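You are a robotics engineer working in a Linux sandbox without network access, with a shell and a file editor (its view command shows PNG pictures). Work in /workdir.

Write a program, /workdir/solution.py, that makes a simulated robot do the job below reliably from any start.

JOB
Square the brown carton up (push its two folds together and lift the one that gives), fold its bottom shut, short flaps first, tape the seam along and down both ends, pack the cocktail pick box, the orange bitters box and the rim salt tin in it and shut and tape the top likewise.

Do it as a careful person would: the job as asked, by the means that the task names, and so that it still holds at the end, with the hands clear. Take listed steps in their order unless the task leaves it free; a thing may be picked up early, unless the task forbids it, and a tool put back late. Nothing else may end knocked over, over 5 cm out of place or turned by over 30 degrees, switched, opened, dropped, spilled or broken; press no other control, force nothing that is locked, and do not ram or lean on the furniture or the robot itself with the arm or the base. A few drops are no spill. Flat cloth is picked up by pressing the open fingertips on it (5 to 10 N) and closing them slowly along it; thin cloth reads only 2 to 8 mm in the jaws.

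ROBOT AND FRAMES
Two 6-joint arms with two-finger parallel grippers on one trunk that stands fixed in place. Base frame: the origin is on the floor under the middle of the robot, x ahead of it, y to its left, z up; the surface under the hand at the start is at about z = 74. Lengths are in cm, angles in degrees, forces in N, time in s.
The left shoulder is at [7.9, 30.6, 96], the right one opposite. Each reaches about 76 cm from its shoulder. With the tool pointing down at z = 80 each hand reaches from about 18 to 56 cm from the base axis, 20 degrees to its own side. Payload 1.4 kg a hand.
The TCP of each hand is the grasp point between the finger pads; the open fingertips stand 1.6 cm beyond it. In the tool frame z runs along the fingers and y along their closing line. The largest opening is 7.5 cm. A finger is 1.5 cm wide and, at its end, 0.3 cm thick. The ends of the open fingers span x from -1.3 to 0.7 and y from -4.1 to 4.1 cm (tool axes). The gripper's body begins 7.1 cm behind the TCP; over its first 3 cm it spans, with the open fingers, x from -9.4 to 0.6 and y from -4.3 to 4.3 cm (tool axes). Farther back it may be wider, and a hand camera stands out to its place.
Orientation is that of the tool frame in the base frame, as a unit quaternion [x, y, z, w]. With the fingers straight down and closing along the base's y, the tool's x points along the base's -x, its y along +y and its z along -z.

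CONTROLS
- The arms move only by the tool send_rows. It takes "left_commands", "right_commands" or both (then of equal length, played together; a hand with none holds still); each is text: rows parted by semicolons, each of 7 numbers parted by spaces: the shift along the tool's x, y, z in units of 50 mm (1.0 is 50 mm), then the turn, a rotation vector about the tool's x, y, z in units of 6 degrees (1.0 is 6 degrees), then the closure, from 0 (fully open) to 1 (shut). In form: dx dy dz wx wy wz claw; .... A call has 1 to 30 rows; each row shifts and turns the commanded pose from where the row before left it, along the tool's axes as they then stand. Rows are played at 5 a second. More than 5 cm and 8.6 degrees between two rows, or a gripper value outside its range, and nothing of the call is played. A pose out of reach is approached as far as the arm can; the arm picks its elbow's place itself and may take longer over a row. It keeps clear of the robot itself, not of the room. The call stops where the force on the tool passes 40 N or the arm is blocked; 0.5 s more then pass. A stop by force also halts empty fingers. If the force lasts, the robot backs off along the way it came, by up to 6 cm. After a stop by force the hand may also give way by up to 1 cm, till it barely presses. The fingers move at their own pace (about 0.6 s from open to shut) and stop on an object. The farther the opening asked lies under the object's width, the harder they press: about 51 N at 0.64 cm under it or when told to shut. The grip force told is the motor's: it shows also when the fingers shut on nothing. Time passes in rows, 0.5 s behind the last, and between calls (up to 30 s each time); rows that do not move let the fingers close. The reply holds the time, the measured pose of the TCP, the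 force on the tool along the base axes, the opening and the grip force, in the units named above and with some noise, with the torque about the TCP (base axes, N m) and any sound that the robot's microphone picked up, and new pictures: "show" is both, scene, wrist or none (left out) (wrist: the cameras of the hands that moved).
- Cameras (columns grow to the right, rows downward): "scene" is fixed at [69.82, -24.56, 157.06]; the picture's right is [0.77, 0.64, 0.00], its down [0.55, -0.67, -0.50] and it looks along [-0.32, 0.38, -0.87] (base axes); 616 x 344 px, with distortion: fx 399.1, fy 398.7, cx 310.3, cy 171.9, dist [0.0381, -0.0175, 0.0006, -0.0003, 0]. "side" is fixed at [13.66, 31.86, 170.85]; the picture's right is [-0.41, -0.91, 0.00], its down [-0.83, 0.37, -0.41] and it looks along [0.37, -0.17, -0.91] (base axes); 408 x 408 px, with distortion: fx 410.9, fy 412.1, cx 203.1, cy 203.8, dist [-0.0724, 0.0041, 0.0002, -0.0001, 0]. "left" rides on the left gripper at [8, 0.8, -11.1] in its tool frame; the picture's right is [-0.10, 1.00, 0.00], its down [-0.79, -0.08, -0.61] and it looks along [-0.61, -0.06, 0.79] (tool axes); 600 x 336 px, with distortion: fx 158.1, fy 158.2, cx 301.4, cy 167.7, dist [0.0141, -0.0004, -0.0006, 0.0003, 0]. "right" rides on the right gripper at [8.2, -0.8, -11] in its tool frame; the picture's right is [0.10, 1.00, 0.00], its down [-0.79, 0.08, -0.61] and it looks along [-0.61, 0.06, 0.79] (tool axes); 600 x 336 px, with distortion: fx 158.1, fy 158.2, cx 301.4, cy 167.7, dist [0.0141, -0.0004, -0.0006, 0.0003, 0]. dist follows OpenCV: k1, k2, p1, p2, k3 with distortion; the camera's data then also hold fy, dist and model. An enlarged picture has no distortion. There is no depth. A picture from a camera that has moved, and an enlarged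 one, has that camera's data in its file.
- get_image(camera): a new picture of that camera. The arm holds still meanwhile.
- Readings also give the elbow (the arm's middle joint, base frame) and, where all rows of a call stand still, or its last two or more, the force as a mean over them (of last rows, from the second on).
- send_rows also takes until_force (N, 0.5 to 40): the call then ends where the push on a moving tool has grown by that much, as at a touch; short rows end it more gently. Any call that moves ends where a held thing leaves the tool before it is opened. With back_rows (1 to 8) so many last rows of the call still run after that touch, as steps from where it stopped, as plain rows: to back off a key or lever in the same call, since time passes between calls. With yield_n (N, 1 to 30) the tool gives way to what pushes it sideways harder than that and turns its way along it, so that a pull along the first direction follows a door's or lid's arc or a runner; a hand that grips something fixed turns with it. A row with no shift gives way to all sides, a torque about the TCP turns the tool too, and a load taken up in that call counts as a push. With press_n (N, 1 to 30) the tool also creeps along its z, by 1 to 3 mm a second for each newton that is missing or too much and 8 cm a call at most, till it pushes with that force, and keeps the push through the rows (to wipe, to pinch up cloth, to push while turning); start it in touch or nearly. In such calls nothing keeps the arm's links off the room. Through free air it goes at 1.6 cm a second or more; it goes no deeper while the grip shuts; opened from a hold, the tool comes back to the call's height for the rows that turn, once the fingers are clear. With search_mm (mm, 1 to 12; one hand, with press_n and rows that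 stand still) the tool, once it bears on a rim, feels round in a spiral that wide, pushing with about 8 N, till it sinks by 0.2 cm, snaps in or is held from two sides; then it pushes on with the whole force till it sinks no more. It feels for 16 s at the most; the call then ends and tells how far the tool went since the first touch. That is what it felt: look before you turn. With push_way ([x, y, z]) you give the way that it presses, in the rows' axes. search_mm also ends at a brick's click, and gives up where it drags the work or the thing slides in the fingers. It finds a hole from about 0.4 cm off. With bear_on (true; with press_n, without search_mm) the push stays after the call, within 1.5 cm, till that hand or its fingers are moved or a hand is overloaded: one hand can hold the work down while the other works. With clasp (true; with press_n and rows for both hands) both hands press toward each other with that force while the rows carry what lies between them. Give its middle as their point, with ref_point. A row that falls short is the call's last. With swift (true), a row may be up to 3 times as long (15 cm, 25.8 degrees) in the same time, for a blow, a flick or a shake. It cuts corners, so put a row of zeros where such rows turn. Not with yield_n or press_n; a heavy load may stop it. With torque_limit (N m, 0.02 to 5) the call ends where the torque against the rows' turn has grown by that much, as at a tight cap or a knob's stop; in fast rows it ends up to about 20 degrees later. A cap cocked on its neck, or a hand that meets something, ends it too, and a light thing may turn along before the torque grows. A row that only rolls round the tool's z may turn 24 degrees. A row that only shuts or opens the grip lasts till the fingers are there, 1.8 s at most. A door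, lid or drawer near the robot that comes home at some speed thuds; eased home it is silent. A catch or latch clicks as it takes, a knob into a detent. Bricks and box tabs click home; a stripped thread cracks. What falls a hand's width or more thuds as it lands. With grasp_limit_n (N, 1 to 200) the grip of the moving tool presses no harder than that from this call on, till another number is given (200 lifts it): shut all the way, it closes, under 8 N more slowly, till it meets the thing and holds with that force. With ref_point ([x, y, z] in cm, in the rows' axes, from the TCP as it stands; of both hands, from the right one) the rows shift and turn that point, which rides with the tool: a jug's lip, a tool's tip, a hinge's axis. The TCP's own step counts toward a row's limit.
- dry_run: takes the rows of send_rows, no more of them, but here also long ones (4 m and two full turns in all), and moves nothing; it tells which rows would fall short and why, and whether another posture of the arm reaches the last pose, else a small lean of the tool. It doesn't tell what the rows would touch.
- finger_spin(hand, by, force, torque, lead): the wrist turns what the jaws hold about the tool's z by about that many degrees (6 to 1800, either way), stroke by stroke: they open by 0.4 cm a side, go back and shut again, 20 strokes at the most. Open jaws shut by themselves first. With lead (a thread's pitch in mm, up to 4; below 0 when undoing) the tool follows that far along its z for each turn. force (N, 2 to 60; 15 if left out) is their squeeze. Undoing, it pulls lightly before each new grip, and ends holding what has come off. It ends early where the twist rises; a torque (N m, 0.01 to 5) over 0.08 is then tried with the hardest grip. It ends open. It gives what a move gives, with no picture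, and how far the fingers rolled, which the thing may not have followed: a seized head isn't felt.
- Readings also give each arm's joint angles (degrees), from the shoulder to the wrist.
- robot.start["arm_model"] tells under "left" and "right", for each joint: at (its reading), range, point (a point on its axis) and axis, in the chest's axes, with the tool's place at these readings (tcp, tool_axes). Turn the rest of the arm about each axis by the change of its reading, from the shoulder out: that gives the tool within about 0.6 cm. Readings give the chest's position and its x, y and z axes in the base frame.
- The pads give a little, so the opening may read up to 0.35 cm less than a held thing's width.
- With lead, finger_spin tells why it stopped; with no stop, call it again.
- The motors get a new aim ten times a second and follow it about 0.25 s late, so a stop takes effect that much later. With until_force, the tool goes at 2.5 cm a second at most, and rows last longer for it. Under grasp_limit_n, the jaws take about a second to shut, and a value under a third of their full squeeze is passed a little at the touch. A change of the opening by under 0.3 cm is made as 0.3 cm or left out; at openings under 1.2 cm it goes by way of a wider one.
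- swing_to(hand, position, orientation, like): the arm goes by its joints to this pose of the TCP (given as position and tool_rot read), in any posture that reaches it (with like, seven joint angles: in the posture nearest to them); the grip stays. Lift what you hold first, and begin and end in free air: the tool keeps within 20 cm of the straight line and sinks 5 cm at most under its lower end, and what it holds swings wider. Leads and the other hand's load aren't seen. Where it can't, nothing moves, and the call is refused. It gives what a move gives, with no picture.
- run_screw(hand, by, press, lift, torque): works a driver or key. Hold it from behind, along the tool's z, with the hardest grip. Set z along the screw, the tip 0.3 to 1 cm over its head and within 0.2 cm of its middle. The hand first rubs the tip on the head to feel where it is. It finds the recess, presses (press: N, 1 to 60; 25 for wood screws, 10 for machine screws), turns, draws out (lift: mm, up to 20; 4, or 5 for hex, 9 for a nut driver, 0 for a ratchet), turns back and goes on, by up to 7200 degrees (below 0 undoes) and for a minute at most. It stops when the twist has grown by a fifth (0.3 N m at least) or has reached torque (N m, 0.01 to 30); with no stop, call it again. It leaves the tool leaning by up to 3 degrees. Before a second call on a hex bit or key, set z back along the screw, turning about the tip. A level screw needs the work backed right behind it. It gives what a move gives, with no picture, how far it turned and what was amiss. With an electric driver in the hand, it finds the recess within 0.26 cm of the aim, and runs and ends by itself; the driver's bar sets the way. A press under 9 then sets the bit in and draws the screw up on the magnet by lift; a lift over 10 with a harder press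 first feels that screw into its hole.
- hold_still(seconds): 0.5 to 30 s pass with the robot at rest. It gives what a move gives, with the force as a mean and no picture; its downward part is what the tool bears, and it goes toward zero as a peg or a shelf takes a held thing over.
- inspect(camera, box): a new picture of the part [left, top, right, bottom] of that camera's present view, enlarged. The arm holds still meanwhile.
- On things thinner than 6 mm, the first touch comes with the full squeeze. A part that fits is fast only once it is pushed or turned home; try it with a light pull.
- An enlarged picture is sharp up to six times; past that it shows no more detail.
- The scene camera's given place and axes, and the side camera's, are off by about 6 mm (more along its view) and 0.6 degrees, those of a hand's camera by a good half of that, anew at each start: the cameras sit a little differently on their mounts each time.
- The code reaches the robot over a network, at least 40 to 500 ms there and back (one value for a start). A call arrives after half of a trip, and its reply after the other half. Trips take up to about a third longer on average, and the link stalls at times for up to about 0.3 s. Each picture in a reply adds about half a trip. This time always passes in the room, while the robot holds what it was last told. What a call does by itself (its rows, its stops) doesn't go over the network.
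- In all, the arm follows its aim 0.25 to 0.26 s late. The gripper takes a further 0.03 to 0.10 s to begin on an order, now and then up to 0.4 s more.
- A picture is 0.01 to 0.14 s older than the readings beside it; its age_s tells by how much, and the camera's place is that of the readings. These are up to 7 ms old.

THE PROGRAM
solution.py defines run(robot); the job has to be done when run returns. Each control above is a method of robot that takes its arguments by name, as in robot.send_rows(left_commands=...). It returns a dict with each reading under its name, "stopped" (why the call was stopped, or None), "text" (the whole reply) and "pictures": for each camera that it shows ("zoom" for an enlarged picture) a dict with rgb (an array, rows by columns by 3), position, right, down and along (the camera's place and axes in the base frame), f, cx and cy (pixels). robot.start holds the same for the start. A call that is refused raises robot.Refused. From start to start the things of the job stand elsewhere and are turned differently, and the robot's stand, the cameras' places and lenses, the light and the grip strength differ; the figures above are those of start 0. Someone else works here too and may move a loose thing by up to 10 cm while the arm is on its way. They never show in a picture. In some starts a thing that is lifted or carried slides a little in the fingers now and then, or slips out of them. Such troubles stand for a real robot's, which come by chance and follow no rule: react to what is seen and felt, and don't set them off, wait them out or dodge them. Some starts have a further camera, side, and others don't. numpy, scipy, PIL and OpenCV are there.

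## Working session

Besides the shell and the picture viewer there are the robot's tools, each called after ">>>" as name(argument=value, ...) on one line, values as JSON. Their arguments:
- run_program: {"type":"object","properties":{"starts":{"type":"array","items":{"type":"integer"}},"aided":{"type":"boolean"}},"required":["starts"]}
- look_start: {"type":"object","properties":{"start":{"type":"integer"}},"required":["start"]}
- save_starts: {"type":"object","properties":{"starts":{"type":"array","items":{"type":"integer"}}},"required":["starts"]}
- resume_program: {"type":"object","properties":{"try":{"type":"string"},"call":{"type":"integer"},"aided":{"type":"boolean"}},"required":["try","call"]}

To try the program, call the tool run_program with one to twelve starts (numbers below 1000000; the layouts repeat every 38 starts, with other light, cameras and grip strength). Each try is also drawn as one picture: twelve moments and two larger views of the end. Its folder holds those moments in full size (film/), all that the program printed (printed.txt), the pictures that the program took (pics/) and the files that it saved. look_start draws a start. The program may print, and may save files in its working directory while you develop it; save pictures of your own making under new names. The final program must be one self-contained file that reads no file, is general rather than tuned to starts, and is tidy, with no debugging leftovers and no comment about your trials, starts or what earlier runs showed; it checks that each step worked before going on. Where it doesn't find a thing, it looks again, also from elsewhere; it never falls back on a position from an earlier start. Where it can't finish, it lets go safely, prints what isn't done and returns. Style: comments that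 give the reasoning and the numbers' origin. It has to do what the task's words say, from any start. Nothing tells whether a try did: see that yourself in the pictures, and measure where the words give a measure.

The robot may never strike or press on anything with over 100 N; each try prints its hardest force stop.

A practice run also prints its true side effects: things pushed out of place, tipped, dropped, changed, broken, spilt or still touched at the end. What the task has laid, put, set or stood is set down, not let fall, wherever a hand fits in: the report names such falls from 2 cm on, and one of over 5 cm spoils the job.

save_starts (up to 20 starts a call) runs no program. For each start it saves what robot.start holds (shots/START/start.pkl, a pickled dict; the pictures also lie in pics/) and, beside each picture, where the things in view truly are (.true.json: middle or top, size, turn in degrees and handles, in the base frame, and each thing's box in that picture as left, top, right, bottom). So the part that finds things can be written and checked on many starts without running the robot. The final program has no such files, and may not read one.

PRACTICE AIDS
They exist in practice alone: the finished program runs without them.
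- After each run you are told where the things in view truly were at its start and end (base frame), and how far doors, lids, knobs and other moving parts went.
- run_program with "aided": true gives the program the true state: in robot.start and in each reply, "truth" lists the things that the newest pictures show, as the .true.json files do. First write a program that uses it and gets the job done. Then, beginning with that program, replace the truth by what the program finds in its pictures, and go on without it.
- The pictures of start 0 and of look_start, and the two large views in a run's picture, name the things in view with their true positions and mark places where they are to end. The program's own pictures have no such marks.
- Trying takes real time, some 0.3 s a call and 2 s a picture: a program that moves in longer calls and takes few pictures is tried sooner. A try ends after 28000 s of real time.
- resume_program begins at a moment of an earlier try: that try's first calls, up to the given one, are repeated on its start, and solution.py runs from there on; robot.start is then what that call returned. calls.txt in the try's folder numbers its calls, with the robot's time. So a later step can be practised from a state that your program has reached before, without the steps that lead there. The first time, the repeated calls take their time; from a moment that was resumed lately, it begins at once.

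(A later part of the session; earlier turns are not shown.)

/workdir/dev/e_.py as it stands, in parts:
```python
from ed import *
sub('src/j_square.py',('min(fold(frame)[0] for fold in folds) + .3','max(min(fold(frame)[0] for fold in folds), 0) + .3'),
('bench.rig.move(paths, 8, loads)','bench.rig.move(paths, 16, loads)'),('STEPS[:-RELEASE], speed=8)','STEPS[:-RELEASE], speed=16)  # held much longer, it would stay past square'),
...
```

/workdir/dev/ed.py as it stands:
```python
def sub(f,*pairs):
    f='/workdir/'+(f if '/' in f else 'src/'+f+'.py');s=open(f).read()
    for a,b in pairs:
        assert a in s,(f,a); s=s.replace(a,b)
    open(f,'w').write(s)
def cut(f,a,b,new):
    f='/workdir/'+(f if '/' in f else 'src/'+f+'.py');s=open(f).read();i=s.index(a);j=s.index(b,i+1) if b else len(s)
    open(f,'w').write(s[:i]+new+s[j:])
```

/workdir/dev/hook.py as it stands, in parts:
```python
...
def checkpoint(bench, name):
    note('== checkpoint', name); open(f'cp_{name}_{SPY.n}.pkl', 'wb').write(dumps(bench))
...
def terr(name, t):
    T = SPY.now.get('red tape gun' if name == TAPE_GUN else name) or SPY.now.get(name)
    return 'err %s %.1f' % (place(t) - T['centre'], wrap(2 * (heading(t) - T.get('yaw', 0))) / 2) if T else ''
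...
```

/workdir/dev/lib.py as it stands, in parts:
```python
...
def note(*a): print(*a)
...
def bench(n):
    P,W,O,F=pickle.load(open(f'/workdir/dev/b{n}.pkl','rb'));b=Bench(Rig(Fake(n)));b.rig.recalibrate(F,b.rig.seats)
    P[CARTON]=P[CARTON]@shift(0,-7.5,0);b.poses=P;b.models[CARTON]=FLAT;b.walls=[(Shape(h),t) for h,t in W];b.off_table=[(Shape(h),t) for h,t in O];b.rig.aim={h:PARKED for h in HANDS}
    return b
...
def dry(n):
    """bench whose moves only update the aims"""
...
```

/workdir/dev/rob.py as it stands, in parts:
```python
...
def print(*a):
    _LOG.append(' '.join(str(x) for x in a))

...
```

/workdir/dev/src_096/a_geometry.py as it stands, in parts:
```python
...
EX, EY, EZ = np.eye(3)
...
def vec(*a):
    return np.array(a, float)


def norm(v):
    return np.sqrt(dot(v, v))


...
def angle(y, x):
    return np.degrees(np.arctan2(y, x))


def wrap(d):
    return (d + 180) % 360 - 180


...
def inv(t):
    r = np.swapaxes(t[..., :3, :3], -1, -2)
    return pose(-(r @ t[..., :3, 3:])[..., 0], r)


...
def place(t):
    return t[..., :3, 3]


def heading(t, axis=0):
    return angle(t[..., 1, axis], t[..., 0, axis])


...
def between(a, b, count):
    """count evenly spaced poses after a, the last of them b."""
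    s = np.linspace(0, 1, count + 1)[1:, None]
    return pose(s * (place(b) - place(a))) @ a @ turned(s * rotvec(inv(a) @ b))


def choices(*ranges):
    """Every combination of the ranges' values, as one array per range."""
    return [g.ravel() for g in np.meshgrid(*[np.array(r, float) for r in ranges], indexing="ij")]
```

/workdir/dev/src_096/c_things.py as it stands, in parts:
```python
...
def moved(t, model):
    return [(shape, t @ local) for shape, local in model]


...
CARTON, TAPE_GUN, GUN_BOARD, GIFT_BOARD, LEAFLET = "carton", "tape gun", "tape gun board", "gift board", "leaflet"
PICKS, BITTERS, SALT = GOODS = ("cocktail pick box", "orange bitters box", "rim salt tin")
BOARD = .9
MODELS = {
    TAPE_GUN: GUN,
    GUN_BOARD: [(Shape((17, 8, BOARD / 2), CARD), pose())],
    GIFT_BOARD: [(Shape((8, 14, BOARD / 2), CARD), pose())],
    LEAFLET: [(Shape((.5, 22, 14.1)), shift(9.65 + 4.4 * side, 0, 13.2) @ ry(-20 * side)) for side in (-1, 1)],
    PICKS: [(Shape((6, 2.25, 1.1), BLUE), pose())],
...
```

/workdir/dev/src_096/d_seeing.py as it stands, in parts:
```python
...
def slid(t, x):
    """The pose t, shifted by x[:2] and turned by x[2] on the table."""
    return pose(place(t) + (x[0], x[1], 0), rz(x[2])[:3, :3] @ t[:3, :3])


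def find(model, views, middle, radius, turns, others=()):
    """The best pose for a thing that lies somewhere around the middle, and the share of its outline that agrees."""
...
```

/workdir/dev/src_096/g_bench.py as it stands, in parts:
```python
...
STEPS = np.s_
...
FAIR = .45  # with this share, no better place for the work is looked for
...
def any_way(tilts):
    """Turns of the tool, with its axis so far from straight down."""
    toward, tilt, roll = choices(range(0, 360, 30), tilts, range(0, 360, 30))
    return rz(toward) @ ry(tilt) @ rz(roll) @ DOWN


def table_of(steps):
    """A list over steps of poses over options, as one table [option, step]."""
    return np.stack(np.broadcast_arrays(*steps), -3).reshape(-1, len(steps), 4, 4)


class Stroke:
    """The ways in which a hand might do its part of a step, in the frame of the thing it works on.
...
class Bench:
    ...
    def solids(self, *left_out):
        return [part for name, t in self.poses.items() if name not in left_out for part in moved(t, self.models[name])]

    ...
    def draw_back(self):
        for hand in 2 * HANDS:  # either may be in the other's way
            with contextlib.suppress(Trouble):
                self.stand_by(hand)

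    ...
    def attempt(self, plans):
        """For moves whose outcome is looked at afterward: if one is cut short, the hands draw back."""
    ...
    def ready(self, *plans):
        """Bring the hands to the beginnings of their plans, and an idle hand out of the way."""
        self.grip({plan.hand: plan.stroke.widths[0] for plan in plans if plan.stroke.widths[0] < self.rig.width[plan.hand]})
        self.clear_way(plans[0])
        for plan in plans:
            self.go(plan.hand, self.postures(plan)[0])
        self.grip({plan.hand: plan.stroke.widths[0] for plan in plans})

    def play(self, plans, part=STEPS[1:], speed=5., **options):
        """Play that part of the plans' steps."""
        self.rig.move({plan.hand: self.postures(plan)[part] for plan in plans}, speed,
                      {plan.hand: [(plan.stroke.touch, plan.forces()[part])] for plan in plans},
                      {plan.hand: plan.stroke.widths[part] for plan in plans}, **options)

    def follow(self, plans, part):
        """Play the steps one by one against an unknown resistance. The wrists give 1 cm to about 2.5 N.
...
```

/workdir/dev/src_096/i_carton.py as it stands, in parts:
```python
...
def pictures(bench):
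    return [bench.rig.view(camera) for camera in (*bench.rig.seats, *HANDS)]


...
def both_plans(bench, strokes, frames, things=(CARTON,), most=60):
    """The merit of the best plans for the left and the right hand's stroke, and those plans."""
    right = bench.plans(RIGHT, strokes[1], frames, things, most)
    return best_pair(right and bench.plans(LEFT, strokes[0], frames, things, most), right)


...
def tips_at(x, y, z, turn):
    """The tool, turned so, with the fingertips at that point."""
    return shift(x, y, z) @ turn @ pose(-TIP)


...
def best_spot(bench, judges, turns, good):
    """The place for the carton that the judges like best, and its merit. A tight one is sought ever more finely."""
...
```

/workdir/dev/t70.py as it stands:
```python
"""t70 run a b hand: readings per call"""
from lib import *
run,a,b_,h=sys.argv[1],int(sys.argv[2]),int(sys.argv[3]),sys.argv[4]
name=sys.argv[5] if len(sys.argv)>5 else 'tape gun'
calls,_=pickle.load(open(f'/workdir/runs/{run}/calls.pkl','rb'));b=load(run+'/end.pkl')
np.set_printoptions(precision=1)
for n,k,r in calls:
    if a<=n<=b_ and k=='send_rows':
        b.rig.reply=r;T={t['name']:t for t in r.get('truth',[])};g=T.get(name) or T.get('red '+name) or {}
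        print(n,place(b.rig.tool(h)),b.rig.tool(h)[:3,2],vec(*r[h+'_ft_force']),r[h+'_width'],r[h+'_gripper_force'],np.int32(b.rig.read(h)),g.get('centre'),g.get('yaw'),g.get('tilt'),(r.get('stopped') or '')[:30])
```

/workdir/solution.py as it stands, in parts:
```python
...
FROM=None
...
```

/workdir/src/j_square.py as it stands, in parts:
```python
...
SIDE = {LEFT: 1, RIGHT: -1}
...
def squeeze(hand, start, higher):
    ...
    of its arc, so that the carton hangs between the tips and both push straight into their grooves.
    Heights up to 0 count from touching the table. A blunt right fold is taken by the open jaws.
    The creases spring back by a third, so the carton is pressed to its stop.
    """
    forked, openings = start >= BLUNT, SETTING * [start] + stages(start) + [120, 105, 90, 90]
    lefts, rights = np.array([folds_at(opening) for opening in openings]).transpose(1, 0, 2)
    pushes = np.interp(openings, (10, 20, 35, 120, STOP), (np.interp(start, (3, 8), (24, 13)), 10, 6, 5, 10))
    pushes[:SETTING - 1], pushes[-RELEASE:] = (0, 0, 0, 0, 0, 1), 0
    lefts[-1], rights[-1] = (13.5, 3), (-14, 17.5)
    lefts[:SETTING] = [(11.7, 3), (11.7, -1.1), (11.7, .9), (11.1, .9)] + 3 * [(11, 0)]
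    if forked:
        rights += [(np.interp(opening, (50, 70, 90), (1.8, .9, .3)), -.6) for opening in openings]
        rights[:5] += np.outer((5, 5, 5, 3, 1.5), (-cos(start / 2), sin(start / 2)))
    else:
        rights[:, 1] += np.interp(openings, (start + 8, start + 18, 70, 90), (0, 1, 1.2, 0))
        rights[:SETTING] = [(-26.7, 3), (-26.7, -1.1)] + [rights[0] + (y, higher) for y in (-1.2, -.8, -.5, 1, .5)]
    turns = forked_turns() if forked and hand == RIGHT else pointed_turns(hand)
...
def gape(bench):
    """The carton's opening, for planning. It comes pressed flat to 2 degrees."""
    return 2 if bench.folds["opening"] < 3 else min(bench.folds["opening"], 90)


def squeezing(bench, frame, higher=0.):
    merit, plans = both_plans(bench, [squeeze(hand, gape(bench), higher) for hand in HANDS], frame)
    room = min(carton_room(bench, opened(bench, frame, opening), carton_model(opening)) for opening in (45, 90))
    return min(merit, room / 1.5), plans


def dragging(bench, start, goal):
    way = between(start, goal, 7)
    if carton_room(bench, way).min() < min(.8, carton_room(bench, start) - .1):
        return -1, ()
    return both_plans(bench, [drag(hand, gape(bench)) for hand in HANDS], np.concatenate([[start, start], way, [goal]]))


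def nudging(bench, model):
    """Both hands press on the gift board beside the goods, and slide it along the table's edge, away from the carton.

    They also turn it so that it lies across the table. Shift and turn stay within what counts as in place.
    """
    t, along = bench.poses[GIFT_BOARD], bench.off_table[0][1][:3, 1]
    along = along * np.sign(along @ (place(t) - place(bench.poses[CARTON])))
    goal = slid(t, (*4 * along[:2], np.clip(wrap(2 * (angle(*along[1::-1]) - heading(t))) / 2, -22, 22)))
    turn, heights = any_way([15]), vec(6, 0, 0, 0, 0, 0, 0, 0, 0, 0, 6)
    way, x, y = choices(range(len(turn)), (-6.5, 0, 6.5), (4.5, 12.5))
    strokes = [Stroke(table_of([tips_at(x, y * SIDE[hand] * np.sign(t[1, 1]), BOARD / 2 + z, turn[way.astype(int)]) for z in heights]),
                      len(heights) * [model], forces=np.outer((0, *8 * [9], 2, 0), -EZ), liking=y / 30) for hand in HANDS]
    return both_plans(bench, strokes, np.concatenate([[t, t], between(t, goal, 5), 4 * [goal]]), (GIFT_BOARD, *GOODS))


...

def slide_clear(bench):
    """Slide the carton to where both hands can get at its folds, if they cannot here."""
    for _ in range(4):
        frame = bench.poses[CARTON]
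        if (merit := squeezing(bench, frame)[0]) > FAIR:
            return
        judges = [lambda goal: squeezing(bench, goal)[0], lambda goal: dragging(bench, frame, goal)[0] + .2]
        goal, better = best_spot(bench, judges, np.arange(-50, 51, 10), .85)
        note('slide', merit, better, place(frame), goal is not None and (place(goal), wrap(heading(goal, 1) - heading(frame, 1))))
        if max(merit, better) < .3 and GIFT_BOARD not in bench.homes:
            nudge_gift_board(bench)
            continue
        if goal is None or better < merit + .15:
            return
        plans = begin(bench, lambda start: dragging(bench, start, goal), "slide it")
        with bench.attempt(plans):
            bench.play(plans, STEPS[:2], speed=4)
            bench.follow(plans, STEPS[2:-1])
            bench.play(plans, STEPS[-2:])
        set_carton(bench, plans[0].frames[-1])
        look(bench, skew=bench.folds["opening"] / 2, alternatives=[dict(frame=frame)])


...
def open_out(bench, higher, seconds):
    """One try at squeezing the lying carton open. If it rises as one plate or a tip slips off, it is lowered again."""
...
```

```bash
cd /workdir/dev; ./A 098_start263 283 380 210 | head -40; python3 t70.py 098_start263 325 345 right | cut -c1-170; python3 -c "
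import cv2
im=cv2.imread('/workdir/runs/098_start263/film.png');cv2.imwrite('/workdir/view/p.png',im[:590])"
```

```text
284 |C 27.5 -18.7 86.6 y -79.0 t 90 W 87 b 92 91 53 90 t 0 0 3 -
289 look [6.4 9. 7.2 6.4 9. 8.] [0. 0.2] 88.01 [51.8] 0.5 |C 27.5 -18.7 86.6 y -79.0 t 90 W 87 b 92 91 53 53 t 0 0 2 -
289 == s3 tape the bottom 245s cpu 24
289 position -1 0.72 [41. -18] 131 101
289 fetch tape gun 0.32 [18. -20. -0.9] 60.0
289 take tape gun 0.32 right
297 locate tape gun 0.87 1 -0.2
311 locate tape gun 0.67 1 -0.0
311 position -1 0.72 [41. -18] 131 101
311 carry it 0.71
320 |C 27.7 -18.4 86.8 y -80.0 t 90 W 87 b 92 91 53 53 t 0 0 1 0
322 |C 35.1 -23.7 88.5 y -46.0 t 93 W 87 b 92 91 53 53 t 0 0 1 0
328 look [8.2 2.1] [0.1 0.] 88.09 0.5 |C 34.8 -23.2 86.6 y -49.0 t 90 W 87 b 92 91 53 53 t 0 0 1 1
328 take tape gun 1.00 right
334 locate tape gun 0.92 1 0.9
338 tape it 1
340 heard thud
340 MISHAP Blockedstopped in row 11 right hand: the held thing left the tool; the commanded pose is now the measured one drive:807 < move:788 < go:1017 < ready:1084 < begin:1482 < lay_strip:2455 < tape_seam:254
350 locate tape gun 0.75 3 
354 position -1 0.20 False
354 position -1 0.20 False
354 position -1 0.20 False
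354 MISHAP Troublethere is no room for taping lay_out:2539 < tape_seam:2545
359 position -1 0.20 False
359 position -1 0.20 False
359 position -1 0.20 False
359 MISHAP Troublethere is no room for taping lay_out:2539 < tape_seam:2545
364 position -1 0.20 False
364 position -1 0.20 False
364 position -1 0.20 False
364 MISHAP Troublethere is no room for taping lay_out:2539 < tape_seam:2545
369 position -1 0.20 False
369 position -1 0.20 False
369 position -1 0.20 False
369 MISHAP Troublethere is no room for taping lay_out:2539 < tape_seam:2545
375 position -1 0.20 False
375 position -1 0.20 False
375 position -1 0.20 False
375 MISHAP Troublethere is no room for taping lay_out:2539 < tape_seam:2545
375 GAVE UP tape the bottom there is no room for taping
329 [  9.3 -72.3  81.7] [ 0. -0. -1.] [ 1.4  3.4 -0.2] 0.0 27.4 [-91  41  82  53   0  68] None None None 
330 [  9.4 -72.2  81.6] [ 0. -0. -1.] [-0.5 -2.1  0. ] 4.8 0.0 [-91  41  82  53   0  68] None None None 
335 [  9.3 -72.4  81.8] [ 0. -0. -1.] [-0.2  2.7 -1.2] 4.8 0.0 [-91  42  82  53   0  67] [12.6, -69.4, 76.9] 16.0 0 
336 [  9.3 -72.3  77.1] [ 0. -0. -1.] [ 0.4 -1.4  0.3] 4.8 0.1 [-91  46  85  46   0  67] [12.6, -69.4, 76.9] 16.0 0 
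337 [  9.3 -72.4  77.1] [ 0. -0. -1.] [ 0.2 -3.4  2.4] 2.18 51.1 [-91  46  85  46   0  67] [12.6, -69.5, 76.9] 17.0 0 
338 [  9.4 -72.3  81.9] [ 0. -0. -1.] [ 0.1  0.3 -5.4] 2.18 51.8 [-91  42  82  54   0  67] [12.6, -69.5, 81.6] 17.0 0 
339 [  9.4 -72.3  81.9] [ 0. -0. -1.] [-1.3 -1.2 -6. ] 2.18 52.2 [-91  42  82  54   0  67] [12.6, -69.5, 81.6] 17.0 0 
340 [ 19.8 -81.7  99.5] [ 0.3 -0.5 -0.8] [-0.2  0.  -1.1] 0.0 40.5 [-84  31  71  39  16  55] [24.7, -87.9, 77.0] 48.0 1 stopped in row 11 (right hand)
341 [ 19.8 -81.8  99.4] [ 0.3 -0.5 -0.8] [-0.8 -0.3  0.2] 0.0 41.1 [-84  31  70  39  16  55] [24.8, -88.0, 76.9] 49.0 0 
342 [ 19.8 -81.8  99.4] [ 0.3 -0.5 -0.8] [-0.5  0.7 -0.7] 7.49 0.1 [-84  31  71  39  16  55] [24.8, -88.0, 76.9] 49.0 0 
343 [ 19.8 -81.8  99.4] [ 0.3 -0.5 -0.8] [ 0.3 -0.8  0.1] 7.49 0.1 [-84  31  71  39  16  55] [24.8, -88.0, 76.9] 49.0 0 
344 [ 19.8 -81.8  99.4] [ 0.3 -0.5 -0.8] [-1.   0.9  0.1] 7.49 0.0 [-84  31  71  39  16  55] [24.8, -88.0, 76.9] 49.0 0 
345 [ 28.6 -22.2 104.8] [ 0.5  0.2 -0.8] [ 0.8 -1.   0.7] 7.49 0.1 [ 18 -25 111  61   0  -3] None None None 
```

View /workdir/view/p.png

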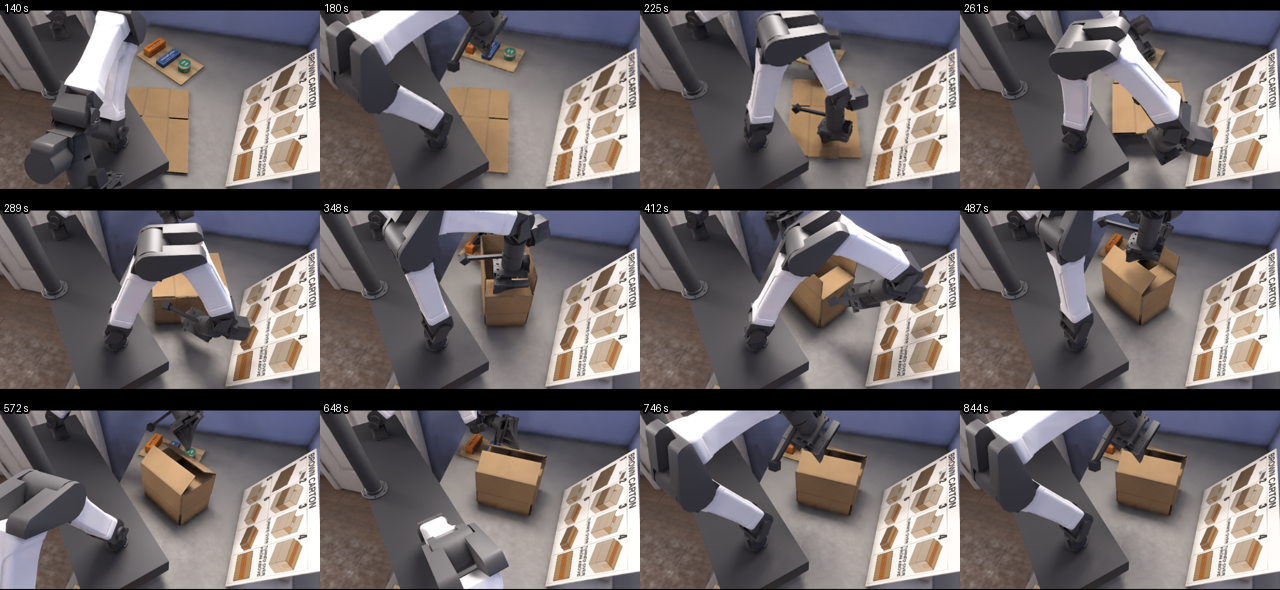

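```bash
cd /workdir/dev; cat > e_tmp.py <<'EOF'
from ed import *
cut('j_square','def nudging','def slide_clear','''def nudging(bench, model, goal):
    """The plans in which both hands press on the gift board beside the goods, and slide it to the goal."""
    t, turn, heights = bench.poses[GIFT_BOARD], any_way([15]), vec(6, *8 * [0], 6)
    way, x, y = choices(range(len(turn)), (-6.5, 0, 6.5), (4.5, 12.5))
    y, turn = y * np.sign(t[1, 1]), turn[way.astype(int)]
    strokes = [Stroke(table_of([tips_at(x, SIDE[hand] * y, BOARD / 2 + z, turn) for z in heights]), len(heights) * [model],
                      forces=np.outer(heights == 0, -9 * EZ), liking=np.abs(y) / 30) for hand in HANDS]
    return both_plans(bench, strokes, np.concatenate([[t, t], between(t, goal, 5), 3 * [goal]]), GIFTS)[1]


def nudge_gift_board(bench):
    """Shift the board by 3 cm away from the carton, and turn it across the table. That still counts as in its place."""
    home = bench.homes[GIFT_BOARD] = bench.poses[GIFT_BOARD]
    model = [part for name in GIFTS for part in moved(inv(home) @ bench.poses[name], MODELS[name])]
    along = bench.off_table[0][1][:3, 1]
    x, y, _ = 3 * along * np.sign(along @ (place(home) - place(bench.poses[CARTON])))
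    goal = slid(home, (x, y, np.clip(wrap(2 * (angle(y, x) - heading(home))) / 2, -22, 22)))
    for _ in range(3):
        t = bench.poses[GIFT_BOARD]
        if norm(place(t) - place(goal)) < 1.4 or not (plans := nudging(bench, model, goal)):
            return
        bench.ready(*plans)
        with bench.attempt(plans):
            bench.play(plans, STEPS[:2], speed=4)
            bench.follow(plans, STEPS[2:-2])
            bench.play(plans, STEPS[-2:])
        bench.draw_back()
        found, _ = find(model, pictures(bench), place(goal), 5, heading(between(t, goal, 4)), bench.solids(*GIFTS))
        note('board', place(found) - place(home), heading(found) - heading(home), terr(GIFT_BOARD, found))
        bench.poses.update({name: found @ inv(t) @ bench.poses[name] for name in GIFTS})


''')
sub('c_things',('BOARD = .9\n','GIFTS, BOARD = (GIFT_BOARD, *GOODS), .9\n'))
sub('j_square',('max(merit, better) < .3 and','max(merit, better) < .6 and'),('return 2 if bench.folds["opening"] < 3 else','return 2 if bench.folds["opening"] < 4 else'))
EOF
python3 e_tmp.py; cat > t94.py <<'EOF'
from lib import *
out=[]
for n in range(38):
    b=dry(n);frame=b.poses[CARTON];m=squeezing(b,frame)[0]
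    if m<=FAIR:
        judges = [lambda goal: squeezing(b, goal)[0], lambda goal: dragging(b, frame, goal)[0] + .2]
        out.append('%d:%.1f>%.2f'%(n,m,best_spot(b, judges, np.arange(-50, 51, 10), .85)[1]))
print(*out)
EOF
time python3 t94.py; echo 'def main(bench): job(bench, b=2)' > two.py; ./B two.py
```

```text
3:-1.6>1.00 5:-1.0>0.87 9:-1.8>0.20 10:-1.0>0.95 12:-1.0>1.00 14:-1.0>0.95 16:-1.0>1.00 17:-1.6>1.00 18:0.4>0.94 20:0.4>1.00 28:-1.0>0.98 31:0.3>1.00 32:-1.0>0.90 33:-1.0>0.95 34:-1.0>1.00 35:-1.8>0.20
real	0m27.865s
user	0m27.715s
sys	0m0.104s
```

>>> run_program(starts=[237,275,301,339], aided=true)

```text
start 237: the program ran to its end; ended at 2626 s after 1886 calls; force stops 0; side effects: none; picture: runs/099_start237/film.png
truly, at the start (base frame, cm): cocktail pick box middle [48.6, -1.2, 76.0], turned 33.0 degrees; brown carton inside top [23.6, -13.0, 81.8], turned -139.0 degrees; orange bitters box middle [43.7, 6.4, 76.9], turned 33.0 degrees; rim salt tin middle [53.7, -9.0, 76.8], turned 33.0 degrees; brown carton left bottom flap middle [23.1, -8.0, 74.8], turned to 0.0 degrees (shut 90.0, open 0.0); brown carton front top flap middle [32.4, -23.0, 74.2], turned to 0.0 degrees (shut 90.0, open 0.0); brown carton left top flap middle [34.4, -20.7, 74.8], turned to 0.0 degrees (shut 90.0, open 0.0); brown carton back top flap middle [21.2, -32.9, 75.1], turned to 0.0 degrees (shut 90.0, open 0.0); brown carton front bottom flap middle [20.6, -9.7, 74.2], turned to 0.0 degrees (shut 90.0, open 0.0); brown carton left wall middle [28.8, -14.3, 74.8], turned to 2.0 degrees (shut 90.0, open 0.0); brown carton back wall middle [15.3, -26.3, 75.1], turned to 178.0 degrees (shut 90.0, open 0.0); carton leaflet middle [50.1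, -49.7, 87.3], turned -142.0 degrees; gift board middle [48.9, -1.6, 74.4], turned 33.0 degrees; brown carton back bottom flap middle [9.4, -19.6, 75.1], turned to 0.0 degrees (shut 90.0, open 0.0)
truly, at the end (base frame, cm): brown carton middle [38.9, -19.6, 74.2], turned -123.0 degrees; cocktail pick box middle [50.8, 1.5, 76.0], turned 43.0 degrees; brown carton inside top [35.2, -17.1, 81.8], turned -123.0 degrees; orange bitters box middle [44.7, 8.0, 76.9], turned 43.0 degrees; rim salt tin middle [57.2, -5.3, 76.8], turned 43.0 degrees; brown carton back wall middle [30.7, -32.1, 75.3], turned to 177.1 degrees (shut 90.0, open 0.0); brown carton back bottom flap middle [23.2, -27.2, 75.3], turned to 0.3 degrees (shut 90.0, open 0.0); brown carton back top flap middle [38.1, -37.0, 75.4], turned to -0.9 degrees (shut 90.0, open 0.0); brown carton front bottom flap middle [31.5, -14.7, 74.2], turned to 0.0 degrees (shut 90.0, open 0.0); brown carton left wall middle [40.6, -17.1, 74.9], turned to 2.9 degrees (shut 90.0, open 0.0); brown carton left bottom flap middle [33.5, -12.4, 74.9], turned to 0.3 degrees (shut 90.0, open 0.0); brown carton front top flap middle [46.3, -24.5, 74.2], turned to 0.2 degrees (shut 90.0, open 0.0); brown carton left top flap middle [47.7, -21.8, 74.9], turned to 0.0 degrees (shut 90.0, open 0.0); carton leaflet middle [50.9, -50.5, 87.3], turned -139.0 degrees
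truly, parts that move: brown carton left bottom flap turns from 90 (shut) to 0 (open) degrees: 0 at the start, -1.2 to 0.4 on the way, 0.3 at the end; brown carton front top flap turns from 90 (shut) to 0 (open) degrees: 0 at the start, 0 to 0.5 on the way, 0.2 at the end; brown carton left top flap turns from 90 (shut) to 0 (open) degrees: 0 at the start, 0 to 0.1 on the way, 0 at the end; brown carton back top flap turns from 90 (shut) to 0 (open) degrees: 0 at the start, -1.5 to 0.6 on the way, -0.9 at the end; brown carton front bottom flap turns from 90 (shut) to 0 (open) degrees: 0 at the start, 0 to 1.1 on the way, 0 at the end; brown carton left wall turns from 90 (shut) to 0 (open) degrees: 2 at the start, 2 to 5.9 on the way, 2.9 at the end; brown carton back wall turns from 90 (shut) to 0 (open) degrees: 178 at the start, 174.1 to 178 on the way, 177.1 at the end; brown carton back bottom flap turns from 90 (shut) to 0 (open) degrees: 0 at the start, 0 to 0.7 on the way, 0.3 at the end

start 275: the program ran to its end; ended at 3125 s after 2033 calls; force stops 0; side effects: none; picture: runs/099_start275/film.png
truly, at the start (base frame, cm): cocktail pick box middle [48.6, -1.2, 76.0], turned 33.0 degrees; brown carton inside top [23.6, -13.0, 81.8], turned -139.0 degrees; orange bitters box middle [43.7, 6.4, 76.9], turned 33.0 degrees; rim salt tin middle [53.7, -9.0, 76.8], turned 33.0 degrees; brown carton left top flap middle [34.4, -20.7, 74.8], turned to 0.0 degrees (shut 90.0, open 0.0); brown carton front top flap middle [32.4, -23.0, 74.2], turned to 0.0 degrees (shut 90.0, open 0.0); brown carton left wall middle [28.8, -14.3, 74.8], turned to 2.0 degrees (shut 90.0, open 0.0); brown carton back top flap middle [21.2, -32.9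, 75.1], turned to 0.0 degrees (shut 90.0, open 0.0); brown carton left bottom flap middle [23.1, -8.0, 74.8], turned to 0.0 degrees (shut 90.0, open 0.0); brown carton back wall middle [15.3, -26.3, 75.1], turned to 178.0 degrees (shut 90.0, open 0.0); brown carton front bottom flap middle [20.6, -9.7, 74.2], turned to 0.0 degrees (shut 90.0, open 0.0); brown carton back bottom flap middle [9.4, -19.6, 75.1], turned to 0.0 degrees (shut 90.0, open 0.0); gift board middle [48.9, -1.6, 74.4], turned 33.0 degrees; carton leaflet middle [50.1, -49.7, 87.3], turned -142.0 degrees
truly, at the end (base frame, cm): brown carton middle [40.2, -17.0, 74.2], turned -124.0 degrees; cocktail pick box middle [52.0, 1.5, 76.0], turned 46.0 degrees; brown carton inside top [36.5, -14.5, 81.8], turned -124.0 degrees; orange bitters box middle [45.5, 7.8, 76.9], turned 46.0 degrees; rim salt tin middle [58.6, -5.0, 76.8], turned 46.0 degrees; brown carton back wall middle [31.8, -29.3, 75.6], turned to 176.2 degrees (shut 90.0, open 0.0); brown carton back bottom flap middle [24.4, -24.4, 75.6], turned to 0.0 degrees (shut 90.0, open 0.0); brown carton right bottom flap middle [23.1, -27.1, 74.7], turned to 0.3 degrees (shut 90.0, open 0.0); brown carton right wall middle [30.1, -31.9, 74.7], turned to 3.8 degrees (shut 90.0, open 0.0); brown carton back top flap middle [39.1, -34.3, 75.6], turned to -0.2 degrees (shut 90.0, open 0.0); brown carton front bottom flap middle [32.8, -12.0, 74.2], turned to 0.0 degrees (shut 90.0, open 0.0); brown carton right top flap middle [37.1, -36.6, 74.7], turned to 0.2 degrees (shut 90.0, open 0.0); brown carton left wall middle [41.9, -14.5, 75.1], turned to 3.8 degrees (shut 90.0, open 0.0); brown carton left bottom flap middle [34.9, -9.7, 75.0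], turned to 0.2 degrees (shut 90.0, open 0.0); brown carton front top flap middle [47.5, -22.0, 74.2], turned to 0.2 degrees (shut 90.0, open 0.0); brown carton left top flap middle [48.9, -19.2, 75.1], turned to -0.0 degrees (shut 90.0, open 0.0)
truly, parts that move: brown carton left top flap turns from 90 (shut) to 0 (open) degrees: 0 at the start, 0 to 0.1 on the way, -0 at the end; brown carton front top flap turns from 90 (shut) to 0 (open) degrees: 0 at the start, 0 to 0.5 on the way, 0.2 at the end; brown carton left wall turns from 90 (shut) to 0 (open) degrees: 2 at the start, 2 to 18 on the way, 3.8 at the end; brown carton back top flap turns from 90 (shut) to 0 (open) degrees: 0 at the start, -0.5 to 0.7 on the way, -0.2 at the end; brown carton left bottom flap turns from 90 (shut) to 0 (open) degrees: 0 at the start, -8.9 to 0.4 on the way, 0.2 at the end; brown carton back wall turns from 90 (shut) to 0 (open) degrees: 178 at the start, 162 to 178 on the way, 176.2 at the end; brown carton front bottom flap turns from 90 (shut) to 0 (open) degrees: 0 at the start, 0 to 10.6 on the way, 0 at the end; brown carton back bottom flap turns from 90 (shut) to 0 (open) degrees: 0 at the start, 0 to 10.1 on the way, 0 at the end

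start 301: the program ran to its end; ended at 443 s after 234 calls; force stops 0; side effects: gift board was pushed out of place; picture: runs/099_start301/film.png
truly, at the start (base frame, cm): cocktail pick box middle [44.6, 3.4, 76.0], turned 16.0 degrees; brown carton inside top [22.5, -15.4, 81.8], turned -125.0 degrees; orange bitters box middle [42.1, 12.1, 76.9], turned 16.0 degrees; rim salt tin middle [47.2, -5.5, 76.8], turned 16.0 degrees; brown carton left top flap middle [34.8, -20.4, 74.8], turned to 0.0 degrees (shut 90.0, open 0.0); brown carton front top flap middle [33.4, -23.1, 74.2], turned to 0.0 degrees (shut 90.0, open 0.0); brown carton back top flap middle [24.8, -35.3, 75.1], turned to 0.0 degrees (shut 90.0, open 0.0); brown carton left wall middle [27.9, -15.5, 74.8], turned to 2.0 degrees (shut 90.0, open 0.0); brown carton left bottom flap middle [21.0, -10.6, 74.8], turned to 0.0 degrees (shut 90.0, open 0.0); brown carton back wall middle [17.5, -30.2, 75.1], turned to 178.0 degrees (shut 90.0, open 0.0); carton leaflet middle [52.1, -49.1, 87.3], turned -140.0 degrees; brown carton front bottom flap middle [18.9, -12.8, 74.2], turned to 0.0 degrees (shut 90.0, open 0.0); gift board middle [44.8, 3.0, 74.4], turned 16.0 degrees; brown carton back bottom flap middle [10.3, -25.1, 75.1], turned to 0.0 degrees (shut 90.0, open 0.0)
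truly, at the end (base frame, cm): brown carton middle [37.3, -21.7, 74.2], turned -118.0 degrees; cocktail pick box middle [48.4, 6.7, 76.0], turned 33.0 degrees; orange bitters box middle [43.5, 14.2, 76.9], turned 33.0 degrees; rim salt tin middle [54.0, 2.0, 76.8], turned 34.0 degrees; brown carton back bottom flap middle [29.5, -17.5, 89.5], turned to 0.4 degrees (shut 90.0, open 0.0); brown carton back wall middle [37.3, -21.7, 89.5], turned to 90.2 degrees (shut 90.0, open 0.0); brown carton back top flap middle [45.2, -25.8, 89.5], turned to 0.1 degrees (shut 90.0, open 0.0); brown carton right bottom flap middle [24.8, -27.2, 81.8], turned to -0.0 degrees (shut 90.0, open 0.0); brown carton right wall middle [32.3, -31.1, 81.9], turned to 89.8 degrees (shut 90.0, open 0.0); brown carton right top flap middle [39.8, -35.1, 81.8], turned to 0.1 degrees (shut 90.0, open 0.0); brown carton left bottom flap middle [34.8, -8.2, 81.9], turned to -0.5 degrees (shut 90.0, open 0.0); brown carton left wall middle [42.3, -12.2, 81.9], turned to 89.8 degrees (shut 90.0, open 0.0); brown carton front bottom flap middle [29.5, -17.5, 74.2], turned to 0.8 degrees (shut 90.0, open 0.0); brown carton left top flap middle [49.8, -16.2, 81.9], turned to 0.0 degrees (shut 90.0, open 0.0); brown carton front top flap middle [45.2, -25.8, 74.2], turned to 0.1 degrees (shut 90.0, open 0.0); carton leaflet middle [52.1, -49.1, 87.3], turned -140.0 degrees
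truly, parts that move: brown carton left top flap turns from 90 (shut) to 0 (open) degrees: 0 at the start, 0 to 0 on the way, 0 at the end; brown carton front top flap turns from 90 (shut) to 0 (open) degrees: 0 at the start, 0 to 0.2 on the way, 0.1 at the end; brown carton back top flap turns from 90 (shut) to 0 (open) degrees: 0 at the start, 0 to 0.1 on the way, 0.1 at the end; brown carton left wall turns from 90 (shut) to 0 (open) degrees: 2 at the start, 2 to 135 on the way, 89.8 at the end; brown carton left bottom flap turns from 90 (shut) to 0 (open) degrees: 0 at the start, -0.5 to 0 on the way, -0.5 at the end; brown carton back wall turns from 90 (shut) to 0 (open) degrees: 178 at the start, 45 to 178 on the way, 90.2 at the end; brown carton front bottom flap turns from 90 (shut) to 0 (open) degrees: 0 at the start, 0 to 0.9 on the way, 0.8 at the end; brown carton back bottom flap turns from 90 (shut) to 0 (open) degrees: 0 at the start, 0 to 0.4 on the way, 0.4 at the end

start 339: the program ran to its end; ended at 413 s after 235 calls; force stops 0; side effects: gift board was pushed out of place; picture: runs/099_start339/film.png
truly, at the start (base frame, cm): cocktail pick box middle [44.6, 3.4, 76.0], turned 16.0 degrees; brown carton inside top [22.5, -15.4, 81.8], turned -125.0 degrees; orange bitters box middle [42.1, 12.1, 76.9], turned 16.0 degrees; rim salt tin middle [47.2, -5.5, 76.8], turned 16.0 degrees; brown carton front top flap middle [33.4, -23.1, 74.2], turned to 0.0 degrees (shut 90.0, open 0.0); brown carton left top flap middle [34.8, -20.4, 74.8], turned to 0.0 degrees (shut 90.0, open 0.0); brown carton back top flap middle [24.8, -35.3, 75.1], turned to 0.0 degrees (shut 90.0, open 0.0); brown carton left bottom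 flap middle [21.0, -10.6, 74.8], turned to 0.0 degrees (shut 90.0, open 0.0); brown carton left wall middle [27.9, -15.5, 74.8], turned to 2.0 degrees (shut 90.0, open 0.0); brown carton back wall middle [17.5, -30.2, 75.1], turned to 178.0 degrees (shut 90.0, open 0.0); gift board middle [44.8, 3.0, 74.4], turned 16.0 degrees; brown carton front bottom flap middle [18.9, -12.8, 74.2], turned to 0.0 degrees (shut 90.0, open 0.0); carton leaflet middle [52.1, -49.1, 87.3], turned -140.0 degrees; brown carton back bottom flap middle [10.3, -25.1, 75.1], turned to 0.0 degrees (shut 90.0, open 0.0)
truly, at the end (base frame, cm): brown carton middle [38.6, -17.9, 74.2], turned -116.0 degrees; cocktail pick box middle [48.3, 7.4, 76.0], turned 35.0 degrees; orange bitters box middle [43.1, 14.7, 76.9], turned 35.0 degrees; rim salt tin middle [53.7, -0.2, 76.8], turned 35.0 degrees; brown carton back bottom flap middle [30.5, -14.2, 89.5], turned to 0.6 degrees (shut 90.0, open 0.0); brown carton back wall middle [38.4, -18.1, 89.5], turned to 91.2 degrees (shut 90.0, open 0.0); brown carton right bottom flap middle [26.2, -23.8, 81.8], turned to 0.8 degrees (shut 90.0, open 0.0); brown carton back top flap middle [46.4, -22.0, 89.6], turned to -0.3 degrees (shut 90.0, open 0.0); brown carton right wall middle [33.8, -27.6, 81.9], turned to 88.8 degrees (shut 90.0, open 0.0); brown carton right top flap middle [41.5, -31.3, 81.8], turned to 0.4 degrees (shut 90.0, open 0.0); brown carton left bottom flap middle [35.6, -4.6, 81.9], turned to -1.3 degrees (shut 90.0, open 0.0); brown carton left wall middle [43.2, -8.4, 81.9], turned to 88.8 degrees (shut 90.0, open 0.0); brown carton front bottom flap middle [30.6, -14.0, 74.3], turned to 1.3 degrees (shut 90.0, open 0.0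); brown carton left top flap middle [50.8, -12.1, 81.9], turned to 0.1 degrees (shut 90.0, open 0.0); brown carton front top flap middle [46.6, -21.8, 74.2], turned to 0.1 degrees (shut 90.0, open 0.0); carton leaflet middle [52.1, -49.1, 87.3], turned -140.0 degrees
truly, parts that move: brown carton front top flap turns from 90 (shut) to 0 (open) degrees: 0 at the start, 0 to 0.2 on the way, 0.1 at the end; brown carton left top flap turns from 90 (shut) to 0 (open) degrees: 0 at the start, 0 to 0.1 on the way, 0.1 at the end; brown carton back top flap turns from 90 (shut) to 0 (open) degrees: 0 at the start, -0.3 to 0 on the way, -0.3 at the end; brown carton left bottom flap turns from 90 (shut) to 0 (open) degrees: 0 at the start, -2.4 to 0 on the way, -1.3 at the end; brown carton left wall turns from 90 (shut) to 0 (open) degrees: 2 at the start, 2 to 135 on the way, 88.8 at the end; brown carton back wall turns from 90 (shut) to 0 (open) degrees: 178 at the start, 45 to 178 on the way, 91.2 at the end; brown carton front bottom flap turns from 90 (shut) to 0 (open) degrees: 0 at the start, 0 to 3.8 on the way, 1.3 at the end; brown carton back bottom flap turns from 90 (shut) to 0 (open) degrees: 0 at the start, 0 to 4.8 on the way, 0.6 at the end
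```

```bash
cd /workdir/dev; python3 t90.py 099 | sort | head -20; for r in ../runs/099*; do echo $r; grep "board\|slide \|DONE\|GAVE\|MISH\|BLOCK" $r/log.txt | grep -v "slide it" | sed 's/array//g' | cut -c1-110 | head -9; done
```

```text
099/237#1      3 | L fwd  42 side  24  d   3.4 -0.2  1.7 | R fwd  15 side   0  d  -4.9 -0.5  8.5
099/237#10     5 | L fwd  36 side  32  d   3.9 -0.4  2.1 | R fwd  15 side   0  d  -5.1 -0.4  9.2
099/237#11     4 | L fwd  36 side  32  d   3.8 -0.6  1.8 | R fwd  15 side   0  d  -4.8 -0.5  8.5
099/237#12     4 | L fwd  37 side  32  d   4.2 -0.6  2.3 | R fwd  15 side   0  d  -5.0 -0.4  8.5
099/237#13     4 | L fwd  36 side  32  d   3.6 -0.4  1.8 | R fwd  15 side   0  d  -5.0 -0.3  9.1
099/237#14     4 | L fwd  36 side  32  d   3.8 -0.3  2.2 | R fwd  15 side   0  d  -5.1 -0.4  9.1
099/237#15     3 | L fwd  36 side  32  d   3.6 -0.5  2.0 | R fwd  16 side   0  d  -4.8 -0.6  8.5
099/237#16     2 | L fwd  36 side  32  d   3.3 -0.3  1.8 | R fwd  15 side  -1  d  -4.6 -0.3  8.8
099/237#17     4 | L fwd  41 side  23  d   3.9 -0.6  2.5 | R fwd  16 side   0  d  -5.1 -0.4  8.7
099/237#18     2 | L fwd  36 side  32  d   3.9 -0.4  2.4 | R fwd  15 side   0  d  -5.1 -0.3  9.2
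099/237#19     3 | L fwd  36 side  32  d   3.7 -0.6  1.9 | R fwd  15 side   0  d  -4.7 -0.4  8.5
099/237#2      3 | L fwd  35 side  32  d   3.5 -0.4  1.7 | R fwd  15 side   0  d  -5.2 -0.3  9.3
099/237#20     2 | L fwd  41 side  23  d   3.7 -0.7  1.9 | R fwd  16 side   0  d  -4.8 -0.6  8.6
099/237#21     4 | L fwd  36 side  32  d   3.6 -0.3  2.1 | R fwd  15 side   0  d  -4.9 -0.4  9.1
099/237#22     2 | L fwd  36 side  32  d   3.9 -0.4  2.2 | R fwd  15 side   0  d  -5.1 -0.4  9.2
099/237#23     4 | L fwd  36 side  32  d   3.7 -0.5  2.0 | R fwd  15 side   0  d  -4.8 -0.6  8.6
099/237#24     4 | L fwd  36 side  33  d   3.2 -0.3  1.7 | R fwd  15 side   0  d  -4.5 -0.4  8.9
099/237#25     3 | L fwd  36 side  32  d   4.0 -0.4  2.4 | R fwd  15 side   0  d  -5.0 -0.3  8.8
099/237#26     3 | L fwd  36 side  32  d   4.1 -0.7  2.1 | R fwd  15 side   0  d  -4.9 -0.3  8.8
099/237#27     4 | L fwd  36 side  32  d   4.0 -0.5  2.2 | R fwd  15 side   0  d  -4.9 -0.2  9.0
../runs/099_start237
64 slide -1.7902476 0.42 [ 21.7 -21.4  81.8] (([ 35. , -30.3,  81.8]), np.float64(8.800000000000011))
81 board [2.3 2.7 0. ] 10.53 err [ 1.1 -0.1  0. ] 0.3
81 slide -1.7902476 0.75 [ 21.7 -21.4  81.8] (([ 34.2, -25. ,  81.8]), np.float64(26.0))
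128 slide -0.7359689 0.94 [ 32.  -26.7  81.8] (([ 35. , -27. ,  81.8]), np.float64(0.0))
172 slide -0.78064984 0.95 [ 32.  -29.7  81.8] (([ 35. , -27. ,  81.8]), np.float64(0.0))
217 slide -0.7566516 0.95 [ 32.2 -30.   81.8] (([ 35. , -27. ,  81.8]), np.float64(0.0))
264 slide -0.24198024 0.91 [ 33.1 -29.7  81.8] (([ 35. , -27. ,  81.8]), np.float64(0.0))
309 slide -0.44140688 0.92 [ 32.8 -30.3  81.8] (([ 35. , -27. ,  81.8]), np.float64(0.0))
354 slide -0.78064984 0.95 [ 31.  -31.4  81.8] (([ 35. , -27. ,  81.8]), np.float64(0.0))
../runs/099_start275
66 slide -1.7902476 0.5065384 [ 21.8 -21.2  81.8] (([ 29.5, -26.5,  81.8]), np.float64(49.0))
83 board [3.3 2.7 0. ] 12.62 err [1.  0.3 0. ] -0.3
83 slide -1.7902476 0.76 [ 21.8 -21.2  81.8] (([ 35. , -24. ,  81.8]), np.float64(20.0))
102 slide 0.09170023 0.89 [ 33.7 -24.5  81.8] (([ 35. , -25.5,  81.8]), np.float64(0.0))
146 slide 0.1369896 0.95 [ 33.7 -28.1  81.8] (([ 35. , -27. ,  81.8]), np.float64(0.0))
191 slide -0.6764984 0.89 [ 32.6 -29.3  81.8] (([ 35. , -27. ,  81.8]), np.float64(0.0))
235 slide -0.78064984 0.9321988 [ 31.7 -30.6  81.8] (([ 35. , -27. ,  81.8]), np.float64(0.0))
279 slide -0.21384747 0.88 [ 33.3 -29.5  81.8] (([ 35. , -27. ,  81.8]), np.float64(0.0))
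323 slide -0.78064984 0.95 [ 31.7 -30.7  81.8] (([ 35. , -25.5,  81.8]), np.float64(0.0))
../runs/099_start301
64 slide -1.7902476 0.20 [ 22.  -23.8  81.8] False
81 board [3.9 3.4 0. ] 17.20 
97 board [3.9 3.4 0. ] 17.25 
113 board [3.9 3.4 0. ] 17.34 
113 slide -1.7902476 0.83 [ 22.  -23.8  81.8] (([ 35. , -24. ,  81.8]), np.float64(10.0))
132 slide 0.34419504 0.93 [ 33.6 -24.8  81.8] (([ 35. , -24. ,  81.8]), np.float64(0.0))
177 slide -0.39101538 0.94 [ 32.7 -26.6  81.8] (([ 35. , -24. ,  81.8]), np.float64(4.0))
228 DONE 432s
../runs/099_start339
66 slide -1.7902476 0.20 [ 21.9 -24.1  81.8] False
83 board [3.3 4.  0. ] 16.37 
99 board [4.  4.3 0. ] 19.81 
115 board [3.8 4.  0. ] 19.01 
115 slide -1.7902476 0.78 [ 21.9 -24.1  81.8] (([ 35. , -24. ,  81.8]), np.float64(10.0))
134 slide 0.25503668 0.94 [ 33.5 -24.9  81.8] (([ 35. , -24. ,  81.8]), np.float64(0.0))
178 slide -0.78064984 0.95 [ 32.1 -27.7  81.8] (([ 35. , -24. ,  81.8]), np.float64(4.0))
229 DONE 419s
```

```bash
cd /workdir/dev; grep "^[0-9]* follow" ../runs/099_start301/log.txt | head -12 | cut -d'|' -f1 | tr '\n' ' '; echo; python3 t70.py 099_start301 68 76 left "cocktail pick box" | cut -d']' -f1,3,5,6; python3 t70.py 099_start301 68 76 right "cocktail pick box" | cut -d']' -f1,3;  grep "^[0-9]* follow" ../runs/099_start301/log.txt | sed -n 19,25p | cut -d'|' -f1 | tr '\n' ' '
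```

```text
69 follow 2 [1.5 0. ] [2.6 0. ]  70 follow 3 [0.8 3. ] [1.5 5.3]  71 follow 4 [0.7 4.5] [0.2 2.7]  72 follow 5 [1.2 3.3] [1.1 2.7]  73 follow 6 [0.9 2.3] [1.5 4.8]  74 follow 7 [0.4 3.9] [1.4 2. ]  85 follow 2 [1. 0.] [0.8 0. ]  86 follow 3 [0.9 2. ] [0.5 1.6]  87 follow 4 [0.2 3.7] [0.3 2.6]  88 follow 5 [1.7 3.9] [0.1 3.1]  89 follow 6 [0.8 2.5] [0.3 3.1]  90 follow 7 [0.5 3.8] [0.3 2.7]  
68 [33.2 14.4 76. ] [-7.8 -0.1 28.6] [44.6, 3.4, 76.0] 16.0 0 
69 [33.4 14.2 76.3] [-7.9  0.2 27.4] [44.7, 3.5, 76.0] 16.0 0 
70 [34.  13.7 76.4] [-5.   4.9 13.9] [47.0, 5.4, 76.0] 26.0 0 
71 [34.3 11.9 76.4] [-2.6  3.8  8.2] [47.1, 5.4, 76.0] 26.0 0 
72 [34.  10.9 76.1] [-1.1  1.1  1. ] [47.1, 5.5, 76.0] 27.0 0 
73 [33.5 10.9 75.8] [-1.8  2.2  0.5] [48.7, 7.2, 76.0] 35.0 0 
74 [33.8 11.3 76. ] [ 0.2  1.1 -0.1] [48.7, 7.2, 76.0] 35.0 0 
75 [33.8 11.4 82.3] [-0.5  0.  -2.2] [48.4, 6.7, 76.0] 33.0 0 
76 [ 12.5   7.2 104.1] [-0.3  0.1  0.8] [48.4, 6.7, 76.0] 33.0 0 
68 [ 41.1 -11.5  76.2] [-1.3 -4.  22.9
69 [ 41.3 -11.5  76.3] [-3.3 -4.6 24.1
70 [46.4 -9.9 76.4] [-4.5 -2.4  8.2
71 [46.6 -9.7 76.3] [-4.8 -3.8 15.2
72 [47.  -9.5 76.4] [-6.  -3.7 12.4
73 [50.7 -7.8 76.4] [-7.1 -1.6  8. 
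74 [50.7 -7.9 76.4] [ 1.7  1.3 10. 
75 [49.6 -8.8 82. ] [-0.6 -0.4 -1.4
76 [49.6 -8.8 82. ] [ 0.5 -0.2 -0.9
121 follow 2 [1.6 0. ] [1.1 0. ]  122 follow 3 [0.3 3.2] [1.2 2.1]  123 follow 4 [0.9 3.4] [0.9 4.5]  124 follow 5 [0.6 2. ] [0.6 6.1]  125 follow 6 [0.2 1.5] [0.5 7.2]  126 follow 7 [0.4 1.8] [0.4 7.8]  127 follow 8 [0.4 2.5] [0.3 8.2]  
```

```bash
cd /workdir/dev; cat > e_tmp.py <<'EOF'
from ed import *
sub('j_square',('vec(6, *8 * [0], 6)','vec(6, *8 * [.35], 6)'),('np.outer(heights == 0, -9 * EZ)','np.outer(heights < 1, -9 * EZ)'),
('by 3 cm away','by 2.5 cm away'),('x, y, _ = 3 * along','x, y, _ = 2.5 * along'),('place(goal)) < 1.4 or','place(goal)) < 2 or'),
('''    lefts[-1], rights[-1] = (13.5, 3)''','''    # The table backs the left tip up. If the right one gave way instead, the left one would rise and slip off.
    pushes *= 1 - SIDE[hand] * np.interp(openings, (20, 35), (BIAS, 0))
    lefts[-1], rights[-1] = (13.5, 3)'''))
EOF
python3 e_tmp.py; cat > x3.py <<'EOF'
BIAS = .1
def main(bench):
    bench.rig.reply = SPY.start
    for k in range(3):
        if FROM == 's1' or k: slide_clear(bench); checkpoint(bench, 'sq%d' % k)
        open_out(bench, .15, 3)
        if bench.folds['opening'] > 50: break
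EOF
./B x3.py 099_start237 s1
```

```text
/workdir/runs/099_start237/cp_s1_64.pkl
```

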